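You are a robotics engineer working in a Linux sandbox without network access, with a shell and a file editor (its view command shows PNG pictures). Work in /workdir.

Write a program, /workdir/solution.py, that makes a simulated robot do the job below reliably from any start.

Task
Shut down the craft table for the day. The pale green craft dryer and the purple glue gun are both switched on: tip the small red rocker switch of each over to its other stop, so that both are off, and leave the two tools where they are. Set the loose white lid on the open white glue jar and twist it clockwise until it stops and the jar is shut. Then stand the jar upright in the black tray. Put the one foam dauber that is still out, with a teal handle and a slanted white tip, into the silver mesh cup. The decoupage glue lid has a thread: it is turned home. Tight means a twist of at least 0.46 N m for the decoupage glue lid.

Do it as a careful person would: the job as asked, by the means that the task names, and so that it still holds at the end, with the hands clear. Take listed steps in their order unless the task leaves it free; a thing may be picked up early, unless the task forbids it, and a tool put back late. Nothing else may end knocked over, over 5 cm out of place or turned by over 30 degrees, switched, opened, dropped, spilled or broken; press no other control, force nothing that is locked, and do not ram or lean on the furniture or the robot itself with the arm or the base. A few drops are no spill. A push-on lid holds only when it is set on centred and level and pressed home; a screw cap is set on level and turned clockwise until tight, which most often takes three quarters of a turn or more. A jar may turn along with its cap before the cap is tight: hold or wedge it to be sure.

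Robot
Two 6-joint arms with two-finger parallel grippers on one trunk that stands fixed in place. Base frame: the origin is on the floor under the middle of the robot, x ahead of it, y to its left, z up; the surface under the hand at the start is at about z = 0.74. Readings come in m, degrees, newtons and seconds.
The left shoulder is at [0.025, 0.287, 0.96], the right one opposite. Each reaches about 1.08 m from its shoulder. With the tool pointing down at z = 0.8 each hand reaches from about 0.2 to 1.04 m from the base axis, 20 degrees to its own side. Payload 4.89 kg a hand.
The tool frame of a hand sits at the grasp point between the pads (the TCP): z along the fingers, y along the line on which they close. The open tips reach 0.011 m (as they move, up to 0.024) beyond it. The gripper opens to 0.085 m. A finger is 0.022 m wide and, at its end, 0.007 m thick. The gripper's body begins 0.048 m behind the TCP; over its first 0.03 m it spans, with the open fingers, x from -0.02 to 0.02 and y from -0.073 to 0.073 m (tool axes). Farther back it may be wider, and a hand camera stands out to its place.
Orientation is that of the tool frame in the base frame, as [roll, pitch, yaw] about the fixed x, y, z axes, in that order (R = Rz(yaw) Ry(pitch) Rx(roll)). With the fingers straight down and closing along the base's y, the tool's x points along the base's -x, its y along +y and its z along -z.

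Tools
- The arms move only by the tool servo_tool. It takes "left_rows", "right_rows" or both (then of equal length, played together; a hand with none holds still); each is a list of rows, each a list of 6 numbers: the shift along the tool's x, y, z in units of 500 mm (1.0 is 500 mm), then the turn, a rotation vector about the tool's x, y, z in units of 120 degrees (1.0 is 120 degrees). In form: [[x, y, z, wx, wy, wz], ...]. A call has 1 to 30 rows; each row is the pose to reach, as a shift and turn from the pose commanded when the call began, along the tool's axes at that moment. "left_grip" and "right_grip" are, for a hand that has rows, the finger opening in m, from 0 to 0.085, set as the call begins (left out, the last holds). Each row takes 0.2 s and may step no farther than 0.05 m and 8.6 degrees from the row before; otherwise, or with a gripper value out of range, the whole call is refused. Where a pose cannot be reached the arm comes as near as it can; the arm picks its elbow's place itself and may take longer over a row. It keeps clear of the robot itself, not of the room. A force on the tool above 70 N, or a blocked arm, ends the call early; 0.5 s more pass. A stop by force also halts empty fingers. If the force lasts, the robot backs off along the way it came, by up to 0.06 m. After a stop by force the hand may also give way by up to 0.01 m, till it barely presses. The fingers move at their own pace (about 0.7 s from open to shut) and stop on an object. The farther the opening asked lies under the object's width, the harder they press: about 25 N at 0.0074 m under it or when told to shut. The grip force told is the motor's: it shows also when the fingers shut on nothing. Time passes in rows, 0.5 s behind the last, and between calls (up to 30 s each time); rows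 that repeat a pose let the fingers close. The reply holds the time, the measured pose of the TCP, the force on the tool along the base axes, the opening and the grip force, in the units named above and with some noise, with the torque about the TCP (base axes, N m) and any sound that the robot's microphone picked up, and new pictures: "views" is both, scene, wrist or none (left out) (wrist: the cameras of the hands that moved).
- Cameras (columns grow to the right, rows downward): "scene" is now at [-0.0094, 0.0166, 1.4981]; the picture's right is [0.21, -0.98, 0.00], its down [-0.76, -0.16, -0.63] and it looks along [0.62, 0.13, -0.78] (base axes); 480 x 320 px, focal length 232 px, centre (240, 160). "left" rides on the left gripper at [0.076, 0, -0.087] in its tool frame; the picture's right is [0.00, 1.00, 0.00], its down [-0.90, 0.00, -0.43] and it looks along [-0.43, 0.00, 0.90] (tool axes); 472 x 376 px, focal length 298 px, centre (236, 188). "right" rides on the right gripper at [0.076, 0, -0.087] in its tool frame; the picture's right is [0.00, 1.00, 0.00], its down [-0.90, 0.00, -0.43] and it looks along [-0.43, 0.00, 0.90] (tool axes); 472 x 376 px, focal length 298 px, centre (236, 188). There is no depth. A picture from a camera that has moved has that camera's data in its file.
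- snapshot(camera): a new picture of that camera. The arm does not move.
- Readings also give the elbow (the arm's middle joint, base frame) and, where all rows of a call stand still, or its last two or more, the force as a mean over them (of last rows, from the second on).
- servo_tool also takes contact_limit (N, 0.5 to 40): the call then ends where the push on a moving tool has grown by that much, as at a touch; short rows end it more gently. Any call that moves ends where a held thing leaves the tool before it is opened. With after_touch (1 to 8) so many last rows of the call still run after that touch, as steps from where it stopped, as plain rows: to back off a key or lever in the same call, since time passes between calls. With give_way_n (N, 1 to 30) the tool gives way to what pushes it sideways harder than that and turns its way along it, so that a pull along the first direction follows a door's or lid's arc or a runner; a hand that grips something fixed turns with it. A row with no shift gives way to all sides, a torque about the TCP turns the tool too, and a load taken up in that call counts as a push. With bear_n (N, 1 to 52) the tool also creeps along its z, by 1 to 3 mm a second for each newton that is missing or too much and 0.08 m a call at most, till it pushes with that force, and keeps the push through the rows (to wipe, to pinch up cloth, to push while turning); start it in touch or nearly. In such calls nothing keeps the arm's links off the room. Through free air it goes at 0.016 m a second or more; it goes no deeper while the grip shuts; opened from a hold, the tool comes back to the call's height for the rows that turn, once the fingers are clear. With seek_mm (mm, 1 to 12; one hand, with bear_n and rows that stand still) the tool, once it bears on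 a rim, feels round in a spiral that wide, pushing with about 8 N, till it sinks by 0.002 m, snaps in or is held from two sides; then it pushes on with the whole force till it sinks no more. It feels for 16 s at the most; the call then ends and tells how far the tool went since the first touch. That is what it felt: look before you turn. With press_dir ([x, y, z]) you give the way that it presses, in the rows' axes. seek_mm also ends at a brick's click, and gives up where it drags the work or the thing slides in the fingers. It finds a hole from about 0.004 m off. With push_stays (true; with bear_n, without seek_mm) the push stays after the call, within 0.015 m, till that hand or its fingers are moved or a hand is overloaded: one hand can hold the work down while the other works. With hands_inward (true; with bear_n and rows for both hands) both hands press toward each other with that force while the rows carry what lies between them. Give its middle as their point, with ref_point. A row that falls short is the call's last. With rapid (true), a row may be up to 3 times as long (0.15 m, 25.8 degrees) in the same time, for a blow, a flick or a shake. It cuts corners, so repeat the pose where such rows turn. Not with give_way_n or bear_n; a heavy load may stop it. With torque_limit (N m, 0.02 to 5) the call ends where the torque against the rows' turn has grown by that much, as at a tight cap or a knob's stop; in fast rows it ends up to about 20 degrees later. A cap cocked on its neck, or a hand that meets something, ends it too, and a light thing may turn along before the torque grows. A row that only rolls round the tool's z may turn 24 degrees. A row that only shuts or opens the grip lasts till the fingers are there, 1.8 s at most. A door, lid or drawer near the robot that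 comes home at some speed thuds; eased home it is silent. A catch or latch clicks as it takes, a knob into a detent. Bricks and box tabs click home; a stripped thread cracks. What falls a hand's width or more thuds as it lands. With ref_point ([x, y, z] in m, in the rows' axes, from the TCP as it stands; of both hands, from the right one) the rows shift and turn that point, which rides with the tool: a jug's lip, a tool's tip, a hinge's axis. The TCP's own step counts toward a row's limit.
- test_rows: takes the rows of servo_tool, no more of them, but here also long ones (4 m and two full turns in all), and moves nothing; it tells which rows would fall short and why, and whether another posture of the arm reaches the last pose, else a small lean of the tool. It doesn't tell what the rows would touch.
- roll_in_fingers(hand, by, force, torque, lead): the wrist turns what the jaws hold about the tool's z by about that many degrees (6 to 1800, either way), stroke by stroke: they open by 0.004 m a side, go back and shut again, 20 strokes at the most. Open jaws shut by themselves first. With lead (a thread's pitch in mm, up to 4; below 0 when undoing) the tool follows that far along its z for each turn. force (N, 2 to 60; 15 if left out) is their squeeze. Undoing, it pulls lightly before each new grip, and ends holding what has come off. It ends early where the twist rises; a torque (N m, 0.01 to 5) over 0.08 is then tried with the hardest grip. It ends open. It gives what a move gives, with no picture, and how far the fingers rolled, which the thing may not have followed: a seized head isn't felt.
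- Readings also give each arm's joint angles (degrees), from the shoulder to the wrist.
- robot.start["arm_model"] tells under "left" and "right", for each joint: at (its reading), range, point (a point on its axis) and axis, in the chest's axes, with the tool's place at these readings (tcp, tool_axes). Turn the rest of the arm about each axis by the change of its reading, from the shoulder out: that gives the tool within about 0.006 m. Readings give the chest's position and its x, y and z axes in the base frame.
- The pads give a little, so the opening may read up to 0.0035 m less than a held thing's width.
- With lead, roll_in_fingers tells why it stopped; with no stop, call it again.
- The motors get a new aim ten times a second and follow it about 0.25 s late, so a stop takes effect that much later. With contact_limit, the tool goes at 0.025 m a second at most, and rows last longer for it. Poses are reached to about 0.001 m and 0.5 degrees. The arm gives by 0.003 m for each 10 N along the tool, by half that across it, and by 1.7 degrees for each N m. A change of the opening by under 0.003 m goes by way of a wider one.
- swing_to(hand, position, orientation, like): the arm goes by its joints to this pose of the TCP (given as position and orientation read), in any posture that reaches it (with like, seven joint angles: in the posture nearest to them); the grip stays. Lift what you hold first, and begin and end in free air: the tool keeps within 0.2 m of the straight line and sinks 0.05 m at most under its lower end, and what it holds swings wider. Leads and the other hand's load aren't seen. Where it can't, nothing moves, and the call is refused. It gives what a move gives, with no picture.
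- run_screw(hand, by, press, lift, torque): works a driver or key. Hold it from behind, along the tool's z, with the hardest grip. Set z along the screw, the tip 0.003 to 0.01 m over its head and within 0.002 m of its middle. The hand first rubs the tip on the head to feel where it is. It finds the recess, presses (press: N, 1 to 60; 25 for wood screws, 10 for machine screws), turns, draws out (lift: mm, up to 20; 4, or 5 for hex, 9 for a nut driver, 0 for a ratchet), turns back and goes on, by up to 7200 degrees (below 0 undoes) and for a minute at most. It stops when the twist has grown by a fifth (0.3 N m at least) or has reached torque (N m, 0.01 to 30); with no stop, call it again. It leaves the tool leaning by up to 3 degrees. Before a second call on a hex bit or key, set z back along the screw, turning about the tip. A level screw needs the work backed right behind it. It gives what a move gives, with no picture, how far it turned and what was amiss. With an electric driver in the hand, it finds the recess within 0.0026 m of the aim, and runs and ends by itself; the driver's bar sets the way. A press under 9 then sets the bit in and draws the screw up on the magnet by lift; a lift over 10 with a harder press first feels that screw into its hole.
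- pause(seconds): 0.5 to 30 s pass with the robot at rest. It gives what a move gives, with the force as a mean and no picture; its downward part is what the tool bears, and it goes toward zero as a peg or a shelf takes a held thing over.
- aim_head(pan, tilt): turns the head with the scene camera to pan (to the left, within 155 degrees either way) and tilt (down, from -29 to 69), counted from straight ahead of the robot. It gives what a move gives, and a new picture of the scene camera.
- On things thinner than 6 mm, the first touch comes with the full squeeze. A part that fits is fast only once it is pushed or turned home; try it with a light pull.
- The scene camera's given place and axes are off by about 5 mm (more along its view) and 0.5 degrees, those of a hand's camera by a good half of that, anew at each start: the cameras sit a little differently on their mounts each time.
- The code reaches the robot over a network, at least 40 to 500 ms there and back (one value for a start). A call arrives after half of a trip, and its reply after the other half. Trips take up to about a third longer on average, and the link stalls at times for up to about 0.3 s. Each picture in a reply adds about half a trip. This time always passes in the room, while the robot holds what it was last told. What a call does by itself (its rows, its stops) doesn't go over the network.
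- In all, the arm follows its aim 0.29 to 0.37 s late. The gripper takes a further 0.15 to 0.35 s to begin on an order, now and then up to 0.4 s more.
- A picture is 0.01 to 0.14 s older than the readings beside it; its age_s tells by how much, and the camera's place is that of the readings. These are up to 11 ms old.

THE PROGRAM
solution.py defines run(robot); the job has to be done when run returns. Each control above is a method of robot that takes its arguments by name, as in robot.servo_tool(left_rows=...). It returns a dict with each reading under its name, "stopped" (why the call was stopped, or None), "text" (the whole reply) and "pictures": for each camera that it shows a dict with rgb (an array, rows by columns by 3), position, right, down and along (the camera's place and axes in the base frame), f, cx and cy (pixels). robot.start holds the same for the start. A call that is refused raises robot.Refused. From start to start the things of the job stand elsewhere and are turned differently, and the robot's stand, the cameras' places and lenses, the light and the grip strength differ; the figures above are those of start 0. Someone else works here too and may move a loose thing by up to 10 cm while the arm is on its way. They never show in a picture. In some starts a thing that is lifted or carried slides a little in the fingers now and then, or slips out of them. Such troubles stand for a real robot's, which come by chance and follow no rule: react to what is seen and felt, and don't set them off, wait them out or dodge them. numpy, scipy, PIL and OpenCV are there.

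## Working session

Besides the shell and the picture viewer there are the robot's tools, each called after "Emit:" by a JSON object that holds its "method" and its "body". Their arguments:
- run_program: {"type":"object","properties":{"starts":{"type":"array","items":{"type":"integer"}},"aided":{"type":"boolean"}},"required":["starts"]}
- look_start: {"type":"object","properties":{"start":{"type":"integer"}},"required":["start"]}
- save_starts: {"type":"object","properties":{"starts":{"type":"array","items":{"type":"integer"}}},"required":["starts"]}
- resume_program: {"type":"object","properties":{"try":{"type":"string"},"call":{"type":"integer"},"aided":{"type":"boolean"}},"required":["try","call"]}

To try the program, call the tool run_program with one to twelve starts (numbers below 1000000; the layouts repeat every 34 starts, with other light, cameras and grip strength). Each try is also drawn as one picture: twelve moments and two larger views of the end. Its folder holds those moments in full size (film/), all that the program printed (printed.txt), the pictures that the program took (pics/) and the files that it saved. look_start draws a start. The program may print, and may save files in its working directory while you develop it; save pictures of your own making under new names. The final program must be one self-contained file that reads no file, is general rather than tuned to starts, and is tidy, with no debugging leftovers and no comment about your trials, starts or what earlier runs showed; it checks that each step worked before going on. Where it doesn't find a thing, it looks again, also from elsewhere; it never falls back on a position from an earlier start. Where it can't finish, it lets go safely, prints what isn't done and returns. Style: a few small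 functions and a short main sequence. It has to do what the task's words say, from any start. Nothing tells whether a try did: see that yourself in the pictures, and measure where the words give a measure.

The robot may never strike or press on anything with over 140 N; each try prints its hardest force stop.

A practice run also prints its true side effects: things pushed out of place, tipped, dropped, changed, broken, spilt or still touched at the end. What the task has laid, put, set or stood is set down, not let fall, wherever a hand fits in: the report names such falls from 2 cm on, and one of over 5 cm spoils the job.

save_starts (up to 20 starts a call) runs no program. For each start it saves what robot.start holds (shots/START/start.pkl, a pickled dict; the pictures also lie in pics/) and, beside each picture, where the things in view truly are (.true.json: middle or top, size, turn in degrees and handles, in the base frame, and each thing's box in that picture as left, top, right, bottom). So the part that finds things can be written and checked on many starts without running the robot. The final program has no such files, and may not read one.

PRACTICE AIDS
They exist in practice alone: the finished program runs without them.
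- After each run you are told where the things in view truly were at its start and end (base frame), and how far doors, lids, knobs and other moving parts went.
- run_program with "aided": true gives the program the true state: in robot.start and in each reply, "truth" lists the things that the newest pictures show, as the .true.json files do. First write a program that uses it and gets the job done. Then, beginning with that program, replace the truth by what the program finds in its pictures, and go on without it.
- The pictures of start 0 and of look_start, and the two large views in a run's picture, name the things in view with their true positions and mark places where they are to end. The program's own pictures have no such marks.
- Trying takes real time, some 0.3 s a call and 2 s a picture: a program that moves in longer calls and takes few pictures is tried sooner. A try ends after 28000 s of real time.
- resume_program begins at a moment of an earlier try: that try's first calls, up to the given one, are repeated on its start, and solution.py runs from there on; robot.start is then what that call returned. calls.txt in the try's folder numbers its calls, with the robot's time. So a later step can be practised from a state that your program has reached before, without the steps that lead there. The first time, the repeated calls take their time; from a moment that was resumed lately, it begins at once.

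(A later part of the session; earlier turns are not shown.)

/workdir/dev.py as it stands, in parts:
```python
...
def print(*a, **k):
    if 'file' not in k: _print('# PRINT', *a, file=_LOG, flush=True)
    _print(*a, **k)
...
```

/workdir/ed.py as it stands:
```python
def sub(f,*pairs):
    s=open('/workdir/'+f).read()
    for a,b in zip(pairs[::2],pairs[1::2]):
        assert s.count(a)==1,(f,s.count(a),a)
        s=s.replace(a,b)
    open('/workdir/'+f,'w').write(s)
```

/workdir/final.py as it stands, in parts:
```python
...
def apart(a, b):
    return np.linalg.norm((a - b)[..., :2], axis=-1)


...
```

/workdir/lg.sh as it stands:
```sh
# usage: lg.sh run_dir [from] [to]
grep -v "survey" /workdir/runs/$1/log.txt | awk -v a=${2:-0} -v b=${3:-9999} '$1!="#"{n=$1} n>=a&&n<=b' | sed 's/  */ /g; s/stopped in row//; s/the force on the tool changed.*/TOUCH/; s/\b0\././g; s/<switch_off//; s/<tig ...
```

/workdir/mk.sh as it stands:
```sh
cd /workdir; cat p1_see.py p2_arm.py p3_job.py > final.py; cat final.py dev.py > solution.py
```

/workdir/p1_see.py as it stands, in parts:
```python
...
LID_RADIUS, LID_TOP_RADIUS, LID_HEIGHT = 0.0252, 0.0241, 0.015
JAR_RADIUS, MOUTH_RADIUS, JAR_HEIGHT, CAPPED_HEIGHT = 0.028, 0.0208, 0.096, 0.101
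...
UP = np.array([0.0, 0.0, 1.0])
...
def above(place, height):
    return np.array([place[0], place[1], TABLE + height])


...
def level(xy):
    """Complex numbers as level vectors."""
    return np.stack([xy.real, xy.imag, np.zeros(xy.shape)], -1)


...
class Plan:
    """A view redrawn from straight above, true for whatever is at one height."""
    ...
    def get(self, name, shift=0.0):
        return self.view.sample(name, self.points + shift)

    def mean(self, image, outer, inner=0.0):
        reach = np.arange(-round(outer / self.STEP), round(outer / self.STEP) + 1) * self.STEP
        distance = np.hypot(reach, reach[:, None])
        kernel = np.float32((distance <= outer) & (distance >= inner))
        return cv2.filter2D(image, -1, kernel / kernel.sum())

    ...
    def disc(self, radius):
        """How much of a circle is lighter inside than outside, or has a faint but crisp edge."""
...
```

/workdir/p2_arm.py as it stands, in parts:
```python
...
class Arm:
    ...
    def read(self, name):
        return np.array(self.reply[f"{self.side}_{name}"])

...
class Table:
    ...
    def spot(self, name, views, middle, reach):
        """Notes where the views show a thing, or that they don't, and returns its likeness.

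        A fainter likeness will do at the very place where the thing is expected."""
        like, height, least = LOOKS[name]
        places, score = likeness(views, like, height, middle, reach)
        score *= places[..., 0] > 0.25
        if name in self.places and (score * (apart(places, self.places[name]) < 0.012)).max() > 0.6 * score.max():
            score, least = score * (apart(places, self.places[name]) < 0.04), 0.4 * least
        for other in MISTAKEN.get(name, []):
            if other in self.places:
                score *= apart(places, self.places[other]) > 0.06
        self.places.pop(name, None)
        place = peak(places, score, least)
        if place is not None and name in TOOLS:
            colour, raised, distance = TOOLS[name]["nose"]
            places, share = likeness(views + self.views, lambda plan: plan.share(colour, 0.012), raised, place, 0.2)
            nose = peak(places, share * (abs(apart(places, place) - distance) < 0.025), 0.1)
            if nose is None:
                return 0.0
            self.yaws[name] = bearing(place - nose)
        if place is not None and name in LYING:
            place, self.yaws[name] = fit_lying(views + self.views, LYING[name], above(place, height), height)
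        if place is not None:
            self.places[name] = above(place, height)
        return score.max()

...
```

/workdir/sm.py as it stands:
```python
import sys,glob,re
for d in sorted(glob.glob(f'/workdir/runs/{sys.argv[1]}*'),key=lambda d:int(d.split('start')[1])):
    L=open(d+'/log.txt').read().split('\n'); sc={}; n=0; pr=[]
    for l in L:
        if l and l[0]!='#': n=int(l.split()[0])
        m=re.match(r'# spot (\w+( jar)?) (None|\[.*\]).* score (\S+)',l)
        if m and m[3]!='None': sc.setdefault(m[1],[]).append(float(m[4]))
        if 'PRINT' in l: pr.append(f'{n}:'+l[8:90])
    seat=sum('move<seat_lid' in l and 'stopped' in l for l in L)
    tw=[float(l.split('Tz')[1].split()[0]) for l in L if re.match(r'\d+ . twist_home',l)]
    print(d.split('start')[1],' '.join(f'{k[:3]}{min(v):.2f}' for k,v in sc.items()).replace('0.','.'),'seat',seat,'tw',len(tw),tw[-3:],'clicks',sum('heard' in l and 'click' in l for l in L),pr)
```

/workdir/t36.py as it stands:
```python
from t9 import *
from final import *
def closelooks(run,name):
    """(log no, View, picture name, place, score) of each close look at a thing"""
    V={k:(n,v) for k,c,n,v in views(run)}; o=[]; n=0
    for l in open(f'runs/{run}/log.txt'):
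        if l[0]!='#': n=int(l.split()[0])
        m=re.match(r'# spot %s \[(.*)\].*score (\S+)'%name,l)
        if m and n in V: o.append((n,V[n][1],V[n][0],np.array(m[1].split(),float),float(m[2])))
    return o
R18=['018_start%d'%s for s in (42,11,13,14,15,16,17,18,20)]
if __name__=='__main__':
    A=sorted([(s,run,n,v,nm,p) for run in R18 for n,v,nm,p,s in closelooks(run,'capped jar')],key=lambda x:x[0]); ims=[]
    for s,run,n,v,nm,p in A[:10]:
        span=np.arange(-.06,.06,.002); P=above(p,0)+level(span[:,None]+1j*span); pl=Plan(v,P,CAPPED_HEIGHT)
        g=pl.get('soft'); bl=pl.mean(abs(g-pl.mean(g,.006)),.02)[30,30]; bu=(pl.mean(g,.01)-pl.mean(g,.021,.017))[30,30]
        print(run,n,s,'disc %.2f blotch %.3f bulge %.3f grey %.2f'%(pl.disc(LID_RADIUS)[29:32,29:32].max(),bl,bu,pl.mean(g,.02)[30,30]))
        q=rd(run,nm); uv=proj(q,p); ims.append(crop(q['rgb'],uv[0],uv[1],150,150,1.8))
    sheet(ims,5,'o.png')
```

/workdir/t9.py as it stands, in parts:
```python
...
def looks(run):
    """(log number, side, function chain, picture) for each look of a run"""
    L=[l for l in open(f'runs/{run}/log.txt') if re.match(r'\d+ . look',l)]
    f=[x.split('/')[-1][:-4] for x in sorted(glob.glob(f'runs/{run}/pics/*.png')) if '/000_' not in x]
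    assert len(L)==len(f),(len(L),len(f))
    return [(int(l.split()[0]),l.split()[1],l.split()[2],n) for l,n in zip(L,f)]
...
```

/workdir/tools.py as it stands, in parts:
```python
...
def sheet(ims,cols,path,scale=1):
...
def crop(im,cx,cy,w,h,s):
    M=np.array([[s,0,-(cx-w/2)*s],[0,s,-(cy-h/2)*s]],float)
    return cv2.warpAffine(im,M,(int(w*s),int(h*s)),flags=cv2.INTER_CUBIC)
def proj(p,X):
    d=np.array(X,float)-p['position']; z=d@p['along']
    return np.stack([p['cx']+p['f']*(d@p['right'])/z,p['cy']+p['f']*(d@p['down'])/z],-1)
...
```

Emit:
{"method": "run_program", "body": {"starts": [52,54,55,57,68,69,73,80]}}

```text
start 52: the program ran to its end; ended at 422 s after 174 calls; force stops 0; side effects: none; picture: runs/022_start52/film.png
truly, at the start (base frame, m): craft dryer switch middle [0.896, -0.226, 0.801], turned to 10.0 degrees (shut -10.0, open 10.0); glue gun switch middle [0.969, -0.005, 0.753], turned to 10.0 degrees (shut -10.0, open 10.0); decoupage glue jar middle [0.47, 0.042, 0.788], turned 169.0 degrees; black drip tray top [0.358, -0.121, 0.743], turned 27.0 degrees; chisel foam dauber middle [0.537, -0.15, 0.76], turned -39.0 degrees; mesh pen cup middle [0.818, 0.239, 0.792], turned -90.0 degrees; chisel foam dauber head middle [0.534, -0.148, 0.803]; house-shaped wooden box middle [0.643, 0.211, 0.758], turned -130.0 degrees; red house plaque middle [0.639, 0.207, 0.749], turned -130.0 degrees; black candle holder middle [0.738, 0.22, 0.799], turned -90.0 degrees; masking tape roll middle [0.42, 0.15, 0.746], turned -90.0 degrees; white o letter middle [0.714, -0.301, 0.743], turned -94.0 degrees; white h letter middle [0.71, -0.241, 0.743], turned -87.0 degrees; round foam dauber head middle [0.802, 0.228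, 0.804]; decoupage glue lid middle [0.61, -0.02, 0.747], turned -90.0 degrees; green o letter middle [0.71, -0.173, 0.743], turned -84.0 degrees
truly, at the end (base frame, m): craft dryer switch middle [0.896, -0.226, 0.801], turned to -10.0 degrees (shut -10.0, open 10.0); decoupage glue jar middle [0.356, -0.125, 0.792], turned 169.0 degrees; black drip tray top [0.358, -0.121, 0.743], turned 27.0 degrees; chisel foam dauber middle [0.836, 0.225, 0.764], turned -69.0 degrees; mesh pen cup middle [0.82, 0.236, 0.792], turned -91.0 degrees; decoupage glue lid middle [0.356, -0.125, 0.836], turned -80.0 degrees; masking tape roll middle [0.42, 0.15, 0.746], turned -90.0 degrees
truly, parts that move: craft dryer switch turns from -10 (shut) to 10 (open) degrees: 10 at the start, -10 to 10 on the way, -10 at the end; glue gun switch turns from -10 (shut) to 10 (open) degrees: 10 at the start, -10 to 10 on the way, -10 at the end; glue gun trigger turns from 0 (shut) to 16 (open) degrees: -0 at the start, -0 to -0 on the way, -0 at the end; glue stick in the gun slides from 0 (shut) to 48 (open) mm: 0 at the start, 0 to 0 on the way, 0 at the end
All done.

start 54: the program ran to its end; ended at 520 s after 223 calls; force stops 0; side effects: none; picture: runs/022_start54/film.png
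truly, at the start (base frame, m): craft dryer switch middle [0.896, -0.176, 0.801], turned to 10.0 degrees (shut -10.0, open 10.0); glue gun switch middle [0.969, 0.045, 0.753], turned to 10.0 degrees (shut -10.0, open 10.0); decoupage glue jar middle [0.535, 0.007, 0.788], turned 15.0 degrees; black drip tray top [0.323, -0.101, 0.743], turned -6.0 degrees; chisel foam dauber middle [0.491, -0.132, 0.76], turned -148.0 degrees; mesh pen cup middle [0.818, 0.289, 0.792], turned -90.0 degrees; chisel foam dauber head middle [0.494, -0.13, 0.803]; black candle holder middle [0.737, 0.27, 0.799], turned -90.0 degrees; house-shaped wooden box middle [0.643, 0.261, 0.758], turned -130.0 degrees; round foam dauber head middle [0.802, 0.278, 0.804]; red house plaque middle [0.639, 0.257, 0.749], turned -130.0 degrees; short foam dauber head middle [0.817, 0.308, 0.793]; decoupage glue lid middle [0.61, 0.03, 0.747], turned -90.0 degrees; red h letter middle [0.71, 0.065, 0.743], turned -86.0 degrees; white o letter middle [0.714, -0.251, 0.743], turned -94.0 degrees; masking tape roll middle [0.42, 0.2, 0.746], turned -90.0 degrees
truly, at the end (base frame, m): glue gun switch middle [0.969, 0.045, 0.753], turned to -10.0 degrees (shut -10.0, open 10.0); decoupage glue jar middle [0.321, -0.109, 0.792], turned 17.0 degrees; black drip tray top [0.323, -0.101, 0.743], turned -6.0 degrees; chisel foam dauber middle [0.839, 0.278, 0.764], turned -178.0 degrees; mesh pen cup middle [0.822, 0.287, 0.792], turned -91.0 degrees; decoupage glue lid middle [0.321, -0.109, 0.836], turned -79.0 degrees; masking tape roll middle [0.42, 0.2, 0.746], turned -90.0 degrees
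truly, parts that move: craft dryer switch turns from -10 (shut) to 10 (open) degrees: 10 at the start, -10 to 10 on the way, -10 at the end; glue gun switch turns from -10 (shut) to 10 (open) degrees: 10 at the start, -10 to 10 on the way, -10 at the end; glue stick in the gun slides from 0 (shut) to 48 (open) mm: 0 at the start, 0 to 0 on the way, 0 at the end; glue gun trigger turns from 0 (shut) to 16 (open) degrees: -0 at the start, -0 to -0 on the way, -0 at the end
Setback: it slipped out of the fingers
All done.

start 55: the program ran to its end; ended at 417 s after 170 calls; force stops 0; side effects: none; picture: runs/022_start55/film.png
truly, at the start (base frame, m): craft dryer switch middle [0.896, -0.226, 0.801], turned to 10.0 degrees (shut -10.0, open 10.0); glue gun switch middle [0.969, -0.005, 0.753], turned to 10.0 degrees (shut -10.0, open 10.0); decoupage glue jar middle [0.524, -0.011, 0.788], turned 60.0 degrees; black drip tray top [0.441, -0.14, 0.743], turned -69.0 degrees; chisel foam dauber middle [0.549, -0.321, 0.76], turned 148.0 degrees; mesh pen cup middle [0.818, 0.239, 0.792], turned -90.0 degrees; chisel foam dauber head middle [0.552, -0.323, 0.803]; white h letter middle [0.71, -0.241, 0.743], turned -87.0 degrees; white o letter middle [0.714, -0.301, 0.743], turned -94.0 degrees; green o letter middle [0.71, -0.173, 0.743], turned -84.0 degrees; black drip tray middle [0.44, -0.141, 0.748], turned -69.0 degrees; green h letter middle [0.714, -0.113, 0.743], turned -92.0 degrees; decoupage glue lid middle [0.61, -0.02, 0.747], turned -90.0 degrees; red o letter middle [0.714, -0.045, 0.743], turned -95.0 degrees; house-shaped wooden box middle [0.643, 0.211, 0.758], turned -130.0 degrees; red house plaque middle [0.639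, 0.207, 0.749], turned -130.0 degrees
truly, at the end (base frame, m): glue gun switch middle [0.969, -0.005, 0.753], turned to -10.0 degrees (shut -10.0, open 10.0); decoupage glue jar middle [0.439, -0.138, 0.792], turned 60.0 degrees; black drip tray top [0.441, -0.14, 0.743], turned -69.0 degrees; mesh pen cup middle [0.82, 0.233, 0.792], turned -96.0 degrees; decoupage glue lid middle [0.439, -0.138, 0.836], turned -79.0 degrees; masking tape roll middle [0.42, 0.15, 0.746], turned -90.0 degrees
truly, parts that move: craft dryer switch turns from -10 (shut) to 10 (open) degrees: 10 at the start, -10 to 10 on the way, -10 at the end; glue gun switch turns from -10 (shut) to 10 (open) degrees: 10 at the start, -10 to 10 on the way, -10 at the end; glue stick in the gun slides from 0 (shut) to 48 (open) mm: 0 at the start, 0 to 0 on the way, 0 at the end; glue gun trigger turns from 0 (shut) to 16 (open) degrees: -0 at the start, -0 to -0 on the way, -0 at the end
All done.

start 57: the program ran to its end; ended at 392 s after 171 calls; force stops 0; side effects: none; picture: runs/022_start57/film.png
truly, at the start (base frame, m): craft dryer switch middle [0.896, -0.176, 0.801], turned to 10.0 degrees (shut -10.0, open 10.0); decoupage glue jar middle [0.479, -0.203, 0.788], turned -145.0 degrees; black drip tray top [0.295, -0.038, 0.743], turned 143.0 degrees; chisel foam dauber middle [0.632, -0.256, 0.76], turned -115.0 degrees; mesh pen cup middle [0.818, 0.289, 0.792], turned -90.0 degrees; chisel foam dauber head middle [0.634, -0.253, 0.803]; house-shaped wooden box middle [0.643, 0.261, 0.758], turned -130.0 degrees; red house plaque middle [0.639, 0.257, 0.749], turned -130.0 degrees; masking tape roll middle [0.42, 0.2, 0.746], turned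 -90.0 degrees; decoupage glue lid middle [0.61, 0.03, 0.747], turned -90.0 degrees; black candle holder middle [0.738, 0.27, 0.799], turned -90.0 degrees; red h letter middle [0.71, 0.065, 0.743], turned -86.0 degrees; round foam dauber head middle [0.802, 0.278, 0.804]; white o letter middle [0.714, -0.251, 0.743], turned -94.0 degrees; white h letter middle [0.71, -0.191, 0.743], turned -87.0 degrees; red o letter middle [0.714, 0.005, 0.743], turned -95.0 degrees
truly, at the end (base frame, m): glue gun switch middle [0.969, 0.045, 0.753], turned to -10.0 degrees (shut -10.0, open 10.0); decoupage glue jar middle [0.301, -0.036, 0.792], turned -145.0 degrees; chisel foam dauber middle [0.84, 0.282, 0.773], turned -136.0 degrees; mesh pen cup middle [0.82, 0.287, 0.792], turned -91.0 degrees; masking tape roll middle [0.42, 0.2, 0.746], turned -90.0 degrees
truly, parts that move: craft dryer switch turns from -10 (shut) to 10 (open) degrees: 10 at the start, -10 to 10 on the way, -10 at the end; glue gun switch turns from -10 (shut) to 10 (open) degrees: 10 at the start, -10 to 10 on the way, -10 at the end; glue stick in the gun slides from 0 (shut) to 48 (open) mm: 0 at the start, 0 to 0 on the way, 0 at the end; glue gun trigger turns from 0 (shut) to 16 (open) degrees: -0 at the start, -0 to -0 on the way, -0 at the end
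All done.

start 68: the program ran to its end; ended at 425 s after 174 calls; force stops 0; side effects: none; picture: runs/022_start68/film.png
truly, at the start (base frame, m): craft dryer switch middle [0.946, -0.226, 0.801], turned to 10.0 degrees (shut -10.0, open 10.0); glue gun switch middle [1.019, -0.005, 0.753], turned to 10.0 degrees (shut -10.0, open 10.0); decoupage glue jar middle [0.677, -0.19, 0.788], turned -31.0 degrees; black drip tray top [0.344, -0.127, 0.743], turned -135.0 degrees; chisel foam dauber middle [0.599, -0.122, 0.76], turned -133.0 degrees; mesh pen cup middle [0.868, 0.239, 0.792], turned -90.0 degrees; chisel foam dauber head middle [0.602, -0.12, 0.803]; masking tape roll middle [0.47, 0.15, 0.746], turned -90.0 degrees; house-shaped wooden box middle [0.693, 0.211, 0.758], turned -130.0 degrees; white o letter middle [0.764, -0.301, 0.743], turned -94.0 degrees; red house plaque middle [0.689, 0.207, 0.749], turned -130.0 degrees; white h letter middle [0.76, -0.241, 0.743], turned -87.0 degrees; black candle holder middle [0.788, 0.22, 0.799], turned -90.0 degrees; green o letter middle [0.76, -0.173, 0.743], turned -84.0 degrees; decoupage glue lid middle [0.66, -0.02, 0.747], turned -90.0 degrees; black drip tray middle [0.343, -0.126, 0.748], turned -135.0 degrees
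truly, at the end (base frame, m): decoupage glue jar middle [0.345, -0.122, 0.792], turned -26.0 degrees; black drip tray top [0.344, -0.127, 0.743], turned -135.0 degrees; chisel foam dauber middle [0.889, 0.226, 0.764], turned -168.0 degrees; mesh pen cup middle [0.871, 0.236, 0.792], turned -92.0 degrees; decoupage glue lid middle [0.345, -0.122, 0.836], turned -75.0 degrees
truly, parts that move: craft dryer switch turns from -10 (shut) to 10 (open) degrees: 10 at the start, -10 to 10 on the way, -10 at the end; glue gun switch turns from -10 (shut) to 10 (open) degrees: 10 at the start, -10 to 10 on the way, -10 at the end; glue stick in the gun slides from 0 (shut) to 48 (open) mm: 0 at the start, 0 to 0 on the way, 0 at the end; glue gun trigger turns from 0 (shut) to 16 (open) degrees: -0 at the start, -0 to -0 on the way, -0 at the end
All done.

start 69: the program ran to its end; ended at 504 s after 230 calls; force stops 0; side effects: none; picture: runs/022_start69/film.png
truly, at the start (base frame, m): craft dryer switch middle [0.946, -0.226, 0.801], turned to 10.0 degrees (shut -10.0, open 10.0); decoupage glue jar middle [0.548, -0.188, 0.788], turned -48.0 degrees; black drip tray top [0.355, -0.088, 0.743], turned -95.0 degrees; chisel foam dauber middle [0.617, -0.324, 0.76], turned 103.0 degrees; mesh pen cup middle [0.868, 0.239, 0.792], turned -90.0 degrees; chisel foam dauber head middle [0.618, -0.328, 0.803]; masking tape roll middle [0.47, 0.15, 0.746], turned -90.0 degrees; house-shaped wooden box middle [0.693, 0.211, 0.758], turned -130.0 degrees; red house plaque middle [0.689, 0.207, 0.749], turned -130.0 degrees; decoupage glue lid middle [0.66, -0.02, 0.747], turned -90.0 degrees; black candle holder middle [0.788, 0.22, 0.799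], turned -90.0 degrees; red h letter middle [0.76, 0.015, 0.743], turned -86.0 degrees; round foam dauber head middle [0.852, 0.228, 0.804]; white h letter middle [0.76, -0.241, 0.743], turned -87.0 degrees; white o letter middle [0.764, -0.301, 0.743], turned -94.0 degrees
truly, at the end (base frame, m): glue gun switch middle [1.019, -0.005, 0.753], turned to -10.0 degrees (shut -10.0, open 10.0); decoupage glue jar middle [0.357, -0.085, 0.792], turned -50.0 degrees; black drip tray top [0.355, -0.088, 0.743], turned -95.0 degrees; mesh pen cup middle [0.872, 0.238, 0.792], turned -89.0 degrees; decoupage glue lid middle [0.357, -0.085, 0.836], turned -85.0 degrees
truly, parts that move: craft dryer switch turns from -10 (shut) to 10 (open) degrees: 10 at the start, -10 to 10 on the way, -10 at the end; glue stick in the gun slides from 0 (shut) to 48 (open) mm: 0 at the start, 0 to 0 on the way, 0 at the end; glue gun switch turns from -10 (shut) to 10 (open) degrees: 10 at the start, -10 to 10 on the way, -10 at the end; glue gun trigger turns from 0 (shut) to 16 (open) degrees: -0 at the start, -0 to -0 on the way, -0 at the end
All done.

start 73: the program ran to its end; ended at 383 s after 172 calls; force stops 0; side effects: none; picture: runs/022_start73/film.png
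truly, at the start (base frame, m): craft dryer switch middle [0.896, -0.276, 0.801], turned to 10.0 degrees (shut -10.0, open 10.0); decoupage glue jar middle [0.554, -0.231, 0.788], turned -63.0 degrees; black drip tray top [0.361, -0.079, 0.743], turned 7.0 degrees; chisel foam dauber middle [0.502, -0.37, 0.76], turned 168.0 degrees; mesh pen cup middle [0.818, 0.189, 0.792], turned -90.0 degrees; chisel foam dauber head middle [0.505, -0.371, 0.803]; masking tape roll middle [0.42, 0.1, 0.746], turned -90.0 degrees; white o letter middle [0.714, -0.351, 0.743], turned -94.0 degrees; white h letter middle [0.71, -0.291, 0.743], turned -87.0 degrees; house-shaped wooden box middle [0.643, 0.161, 0.758], turned -130.0 degrees; red house plaque middle [0.639, 0.157, 0.749], turned -130.0 degrees; decoupage glue lid middle [0.61, -0.07, 0.747], turned -90.0 degrees; black drip tray middle [0.361, -0.081, 0.748], turned 7.0 degrees; green o letter middle [0.71, -0.223, 0.743], turned -84.0 degrees; black candle holder middle [0.738, 0.17, 0.799], turned -90.0 degrees
truly, at the end (base frame, m): glue gun switch middle [0.969, -0.055, 0.753], turned to -10.0 degrees (shut -10.0, open 10.0); decoupage glue jar middle [0.36, -0.083, 0.792], turned -63.0 degrees; black drip tray top [0.361, -0.079, 0.743], turned 7.0 degrees; mesh pen cup middle [0.82, 0.184, 0.792], turned -95.0 degrees; decoupage glue lid middle [0.36, -0.083, 0.836], turned -80.0 degrees
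truly, parts that move: craft dryer switch turns from -10 (shut) to 10 (open) degrees: 10 at the start, -10 to 10 on the way, -10 at the end; glue gun trigger turns from 0 (shut) to 16 (open) degrees: -0 at the start, -0 to -0 on the way, -0 at the end; glue gun switch turns from -10 (shut) to 10 (open) degrees: 10 at the start, -10 to 10 on the way, -10 at the end; glue stick in the gun slides from 0 (shut) to 48 (open) mm: 0 at the start, 0 to 0 on the way, 0 at the end
All done.

start 80: the program ran to its end; ended at 449 s after 192 calls; force stops 0; side effects: none; picture: runs/022_start80/film.png
truly, at the start (base frame, m): craft dryer switch middle [0.896, -0.226, 0.801], turned to 10.0 degrees (shut -10.0, open 10.0); glue gun switch middle [0.969, -0.005, 0.753], turned to 10.0 degrees (shut -10.0, open 10.0); decoupage glue jar middle [0.498, -0.062, 0.788], turned -70.0 degrees; black drip tray top [0.324, -0.087, 0.743], turned -129.0 degrees; chisel foam dauber middle [0.54, -0.308, 0.76], turned 112.0 degrees; mesh pen cup middle [0.818, 0.239, 0.792], turned -90.0 degrees; chisel foam dauber head middle [0.541, -0.312, 0.803]; house-shaped wooden box middle [0.643, 0.211, 0.758], turned -130.0 degrees; red house plaque middle [0.639, 0.207, 0.749], turned -130.0 degrees; masking tape roll middle [0.42, 0.15, 0.746], turned -90.0 degrees; black candle holder middle [0.738, 0.22, 0.799], turned -90.0 degrees; decoupage glue lid middle [0.61, -0.02, 0.747], turned -90.0 degrees; round foam dauber head middle [0.802, 0.228, 0.804]; red h letter middle [0.71, 0.015, 0.743], turned -86.0 degrees; short foam dauber head middle [0.817, 0.258, 0.793]; white o letter middle [0.714, -0.301, 0.743], turned -94.0 degrees
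truly, at the end (base frame, m): glue gun switch middle [0.969, -0.005, 0.753], turned to -10.0 degrees (shut -10.0, open 10.0); decoupage glue jar middle [0.32, -0.089, 0.792], turned -75.0 degrees; chisel foam dauber middle [0.832, 0.218, 0.764], turned 27.0 degrees; mesh pen cup middle [0.819, 0.234, 0.792], turned -94.0 degrees; decoupage glue lid middle [0.32, -0.089, 0.836], turned -87.0 degrees; masking tape roll middle [0.42, 0.15, 0.746], turned -90.0 degrees
truly, parts that move: craft dryer switch turns from -10 (shut) to 10 (open) degrees: 10 at the start, -10 to 10 on the way, -10 at the end; glue gun switch turns from -10 (shut) to 10 (open) degrees: 10 at the start, -10 to 10 on the way, -10 at the end; glue stick in the gun slides from 0 (shut) to 48 (open) mm: 0 at the start, 0 to 0 on the way, 0 at the end; glue gun trigger turns from 0 (shut) to 16 (open) degrees: -0 at the start, -0 to -0 on the way, -0 at the end
All done.
```

```bash
cd /workdir && python3 sm.py 022; sh lg.sh 022_start57 150 171 150 | cut -c1-140; grep -B3 "PRINT Setback" runs/022_start54/log.txt | sed 's/  */ /g' | cut -c1-200; cat > t53.py <<'E'
from t36 import *
ims=[]
for run in sys.argv[1:]:
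    L=[x for x in looks(run) if 'stow_dauber' in x[2]]; c=closelooks(run,'cup')[-1][3]
    for k,s,ch,n in (L[0],L[-1]):
        q=rd(run,n); uv=proj(q,c-.02*UP); ims.append(crop(q['rgb'],uv[0],uv[1],170,170,1.8))
sheet(ims,4,'o.png')
E
python3 t53.py 022_start57 022_start69 022_start73 022_start55
```

```text
52 dry.65 gun.53 lid.84 ope.74 tra.62 cup.47 dau.57 cap.59 seat 1 tw 20 [0.05, 0.63, 0.7] clicks 2 ['174:All done.']
54 dry.52 gun.62 lid.76 ope.75 tra.62 cup.50 dau.52 cap.67 seat 1 tw 20 [0.08, 0.63, 0.73] clicks 2 ['147:Setback: it slipped out of the fingers', '223:All done.']
55 dry.69 gun.67 lid.73 ope.80 tra.62 cup.61 dau.59 cap.57 seat 1 tw 20 [0.05, 0.61, 0.7] clicks 2 ['170:All done.']
57 dry.52 gun.58 lid.84 ope.70 tra.64 cup.66 dau.57 cap.62 seat 1 tw 20 [0.05, 0.59, 0.73] clicks 2 ['171:All done.']
68 dry.67 gun.51 lid.84 ope.76 tra.63 cup.48 dau.57 cap.63 seat 1 tw 22 [0.58, 0.48, 0.74] clicks 2 ['174:All done.']
69 dry.69 gun.53 lid.84 ope.79 tra.57 cup.52 dau.48 cap.33 seat 1 tw 24 [0.52, 0.69, 0.77] clicks 2 ['230:All done.']
73 dry.66 gun.51 lid.84 ope.80 tra.62 cup.66 dau.62 cap.69 seat 1 tw 20 [0.08, 0.59, 0.72] clicks 2 ['172:All done.']
80 dry.65 gun.69 lid.84 ope.78 tra.61 cup.46 dau.46 cap.56 seat 4 tw 21 [0.63, 0.57, 0.73] clicks 2 ['192:All done.']
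150 l move<travel<approach [.8177 .2863 .9696] F [-.5 .8 .2] Tz .02 w .0849 .2 
151 l look<approach [.8175 .2865 .9696] F [ 1.1 . -.1] Tz .04 w .0849 .1 
# spot cup [.8179 .2881 .843 ] score .72
# choose left [.8373 .2784 .8368] yaw/lean/roll 0 10 24 cpu .5
# choose left [ .6331 -.2563 .8328] yaw/lean/roll 15 10 24 cpu .0
152 l move<travel<approach<fetch_dauber [ .5629 -.2482 .9674] F [-.2 .9 . ] Tz .02 w .0849 .0 
153 l move<travel<approach<fetch_dauber [ .5631 -.2503 .8889] F [.4 .1 .1] Tz -.02 w .0849 .0 
154 l look<approach<fetch_dauber [ .5632 -.2503 .8892] F [.3 . .5] Tz -.01 w .0849 .0 
# spot dauber [ .6306 -.2564 .766 ] score .74
155 l move<fetch_dauber [ .624 -.2602 .8816] F [ .1 -.5 -.2] Tz -.03 w .0849 .1 
156 l move<settle<take<fetch_dauber [ .6324 -.2573 .8319] F [-.3 1. -.3] Tz .0 w .0605 .1 
157 l move<settle<take<fetch_dauber [ .6324 -.2574 .832 ] F [ .9 .3 -.5] Tz .0 w .0605 .1 
158 l grip<take<fetch_dauber [ .6323 -.2576 .8326] F [-.1 .4 .8] Tz -.03 w .0137 5.9 
159 l move<travel [ .632 -.259 .9711] F [. .4 . ] Tz .01 w .0137 5.8 
160 l move<travel [.8379 .279 .9819] F [-.1 .6 -.7] Tz -.02 w .0137 5.5 
161 l move<travel [.8374 .2784 .9615] F [ 1.1 .7 -.7] Tz .01 w .0137 5.3 
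162 l look [.8374 .2784 .9616] F [-.1 .3 .3] Tz -.03 w .0137 5.5 
# spot cup [.8185 .2876 .843 ] score .66
163 l move<lower_into_cup [.8373 .2783 .9462] F [.8 .8 .4] Tz .03 w .0137 5.8 
164 l move<lower_into_cup [.8379 .2786 .8366] F [-.2 -.3 .6] Tz -.03 w .0137 5.5 
165 l grip<lower_into_cup [.8378 .2785 .8365] F [-.7 .1 -.4] Tz .05 w .0337 .0 
166 l move<lower_into_cup [.8381 .2785 .8765] F [-.6 -.1 .9] Tz -.02 w .0337 .1 
167 l grip<lower_into_cup [.8381 .2784 .8765] F [-.3 -.2 1. ] Tz -.01 w .0 23.7 
168 l move<lower_into_cup [.837 .2784 .9606] F [-.7 -.5 -1. ] Tz .02 w .0 23.9 
169 l look [.837 .2784 .9605] F [-.1 .2 -.5] Tz .04 w .0 24.1 
# spot dauber None score .0
170 l move<travel<park [.8368 .2785 .9695] F [ .2 -.4 -.2] Tz .01 w .0 24.5 
171 l move<travel<park [.3602 .4173 1.0999] F [ . .2 -.2] Tz .05 w .0846 .0 
# PRINT All done.
145 r move<settle<take<fetch_jar<stow_jar [0.5357 0.0058 0.8133] F [ 0.1 0.9 -0.5] Tz -0.01 w 0.0805 0.1 
146 r grip<take<fetch_jar<stow_jar [0.5357 0.0062 0.8134] F [ 0.2 -0.4 -1.4] Tz 0.0 w 0.056 39.3 
147 r move<fetch_jar<stow_jar [0.5356 0.0046 0.8629] F [ 0. -1.1 9.1] Tz 0.02 w 0.0003 29.6 
# PRINT Setback: it slipped out of the fingers
```

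View /workdir/o.png

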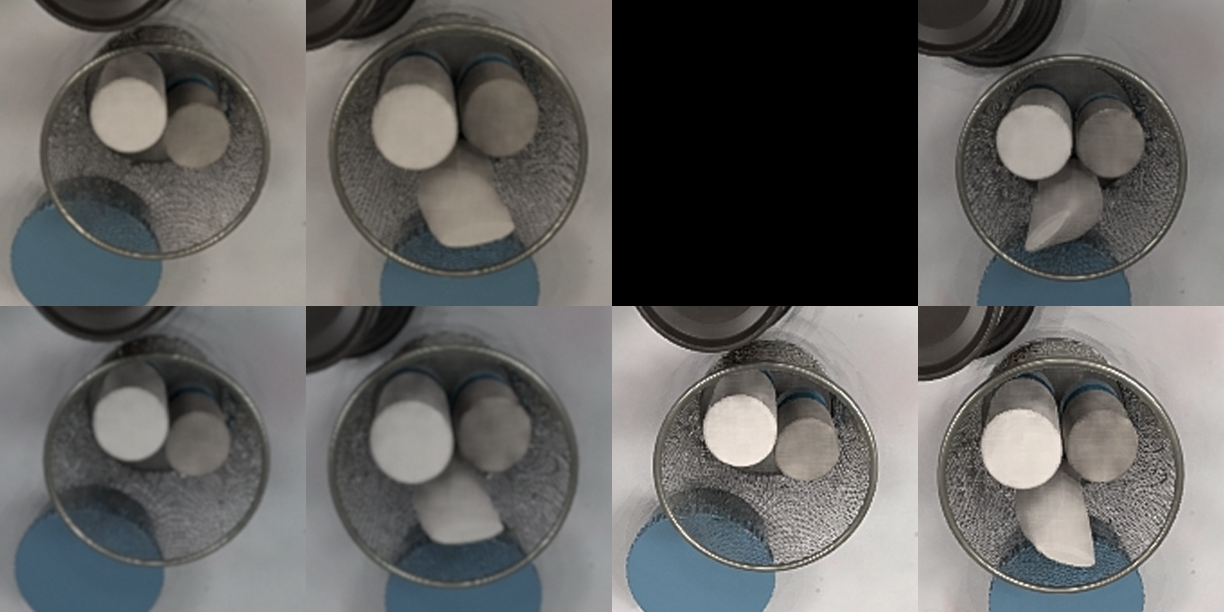

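```bash
cd /workdir && grep -B1 "spot capped jar \[" runs/022_start69/log.txt | sed 's/  */ /g' | cut -c1-110; sh lg.sh 022_start69 95 135 130 | grep twist | awk '{print $1,$3,$(NF-3),$(NF-1)}' | tr '\n' ';'; cat > t54.py <<'E'
from t36 import *
A=sorted(closelooks('022_start69','capped jar'),key=lambda x:x[-1]); ims=[]
for n,v,nm,p,s in A[:3]:
    span=np.arange(-.06,.06,.002); P=above(p,0)+level(span[:,None]+1j*span); pl=Plan(v,P,CAPPED_HEIGHT)
    g=pl.get('soft'); bl=pl.mean(abs(g-pl.mean(g,.006)),.02)[30,30]; bu=(pl.mean(g,.01)-pl.mean(g,.021,.017))[30,30]
    print(n,s,'disc %.2f blotch %.3f bulge %.3f grey %.2f'%(pl.disc(LID_TOP_RADIUS)[29:32,29:32].max(),bl,bu,pl.mean(g,.02)[30,30]))
    q=rd('022_start69',nm); uv=proj(q,p); ims.append(crop(q['rgb'],uv[0],uv[1],160,160,2))
sheet(ims,3,'o.png')
E
python3 t54.py
```

```text
81 r look<set_lid [ 0.5488 -0.1871 0.9511] F [ 0.5 0. -0.2] Tz 0.0 w 0.0848 0.1 
# spot capped jar [ 0.5479 -0.1867 0.841 ] score 0.74
--
90 r look<look_at_lid<tighten_lid [ 0.5474 -0.1865 0.95 ] F [-0.1 -0.3 0.3] Tz 0.0 w 0.0848 0.0 
# spot capped jar [ 0.5479 -0.1867 0.841 ] score 0.33
--
94 r look<look_at_lid<tighten_lid [ 0.5474 -0.1865 0.95 ] F [0. 0.6 0.4] Tz 0.01 w 0.0848 0.1 
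# spot capped jar [ 0.5479 -0.1867 0.841 ] score 0.47
--
148 r look<approach<fetch_jar<stow_jar [ 0.5485 -0.1865 0.9435] F [-0.5 0.2 0.2] Tz 0.0 w 0.0849 0.0 
# spot capped jar [ 0.5459 -0.1864 0.841 ] score 0.8
--
160 r look<stow_jar [ 0.3534 -0.0879 0.9793] F [ 0.2 -0.9 0.1] Tz 0.01 w 0.0804 0.0 
# spot capped jar [ 0.358 -0.0845 0.841 ] score 0.84
--
# spot open jar None score 0.28
# spot capped jar [ 0.3587 -0.085 0.841 ] score 0.94
96 move<settle<twist_home .01 .0638;97 move<settle<twist_home -.05 .0638;98 move<settle<twist_home .04 .0638;99 grip<twist_home -.02 .0503;100 twist_home .05 .0503;101 twist_home .04 .0503;102 twist_home .05 .0503;103 twist_home .04 .0503;104 twist_home .04 .0503;105 twist_home .08 .0503;106 grip<twist_home .01 .0649;107 move<twist_home -.04 .0649;108 move<settle<twist_home .05 .0649;109 grip<twist_home .03 .0496;110 twist_home .06 .0496;111 twist_home .06 .0496;112 twist_home .08 .0496;113 twist_home .03 .0496;114 twist_home .06 .0496;115 twist_home .07 .0496;116 grip<twist_home .01 .064;117 move<twist_home .03 .064;118 move<settle<twist_home .03 .064;119 grip<twist_home .0 .0503;120 twist_home .03 .0503;121 twist_home .03 .0503;122 twist_home .06 .0503;123 twist_home .05 .0503;124 twist_home .05 .0503;125 twist_home -.01 .0503;126 grip<twist_home .02 .0646;127 move<twist_home -.01 .0646;128 move<settle<twist_home .01 .0646;129 grip<twist_home .0 .0508;130 twist_home .52 .0508;131 twist_home .61 .0508;132 twist_home .55 .0505;133 twist_home .52 .05;134 twist_home .69 .0496;135 twist_home .77 .0496;90 0.33 disc 0.73 blotch 0.003 bulge -0.008 grey 0.94
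94 0.47 disc 0.82 blotch 0.005 bulge -0.005 grey 0.94
81 0.74 disc 0.96 blotch 0.003 bulge 0.002 grey 0.96
```

View /workdir/o.png

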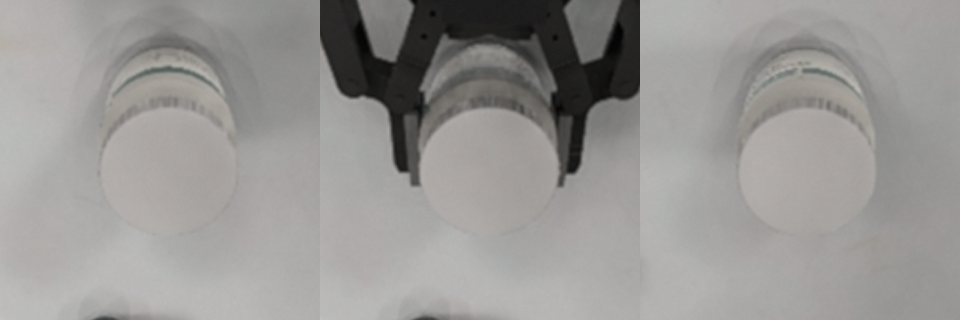

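```bash
cd /workdir && cat > e13.py <<'E'
from ed import sub
sub('p2_arm.py',
'''        if name in self.places and (score * (apart(places, self.places[name]) < 0.012)).max() > 0.6 * score.max():
            score, least = score * (apart(places, self.places[name]) < 0.04), 0.4 * least
''','''        if name in self.places:
            off = apart(places, self.places[name])
            if score.max() < least or (score * (off < 0.012)).max() > 0.6 * score.max():
                score, least = score * (off < 0.04), 0.4 * least
''')
E
python3 e13.py && sh mk.sh && cp final.py solution.py && python3 -m py_compile solution.py && grep -n -i "open(\|pickle\|truth\|debug\|trial\|start [0-9]\|log" solution.py; python3 - <<'E'
import ast,re
s=open('/workdir/solution.py').read(); t=ast.parse(s)
names=[n.name for n in ast.walk(t) if isinstance(n,(ast.FunctionDef,ast.ClassDef))]+[x.id for n in t.body if isinstance(n,ast.Assign) for x in ast.walk(n.targets[0]) if isinstance(x,ast.Name)]
print('unused:',[n for n in names if len(re.findall(r'\b%s\b'%n,s))<2])
print('longest:',sorted([(n.end_lineno-n.lineno+1,n.name) for n in ast.walk(t) if isinstance(n,ast.FunctionDef)])[-6:])
E
```

```text
64:    """The best of ever finer grids of trials around a start, and its score."""
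67:        trials = best + grid(*[np.linspace(-s, s, steps) if s else [0] for s in span])
68:        values = score(trials)
69:        best, span = trials[np.argmax(values)], span * 3 / (steps - 1)
259:    def contrast(trials):
260:        spin = np.exp(1j * np.radians(trials[:, 2:]))
261:        inner, outer = (view.sample(name, middle + level(trials[:, :2] @ [[1], [1j]] + spin * (outline + e * outward)))
297:    def share(view, trials, colour, start, end):
299:        axis = level(np.exp(1j * np.radians(trials[:, 2:])))
303:        return view.sample(colour, middle + level(trials[:, :2] @ [[1], [1j]]) + surface).mean(1)
305:    def match(trials):
306:        return np.prod([sum(share(view, trials, *band) for view in views) for band in bands], axis=0)
unused: ['run', 'DAUBER_HEIGHT']
longest: [(21, 'twist_home'), (22, 'plan_drop'), (22, 'set_lid'), (24, 'stow_jar'), (25, 'choose'), (28, 'spot')]
```

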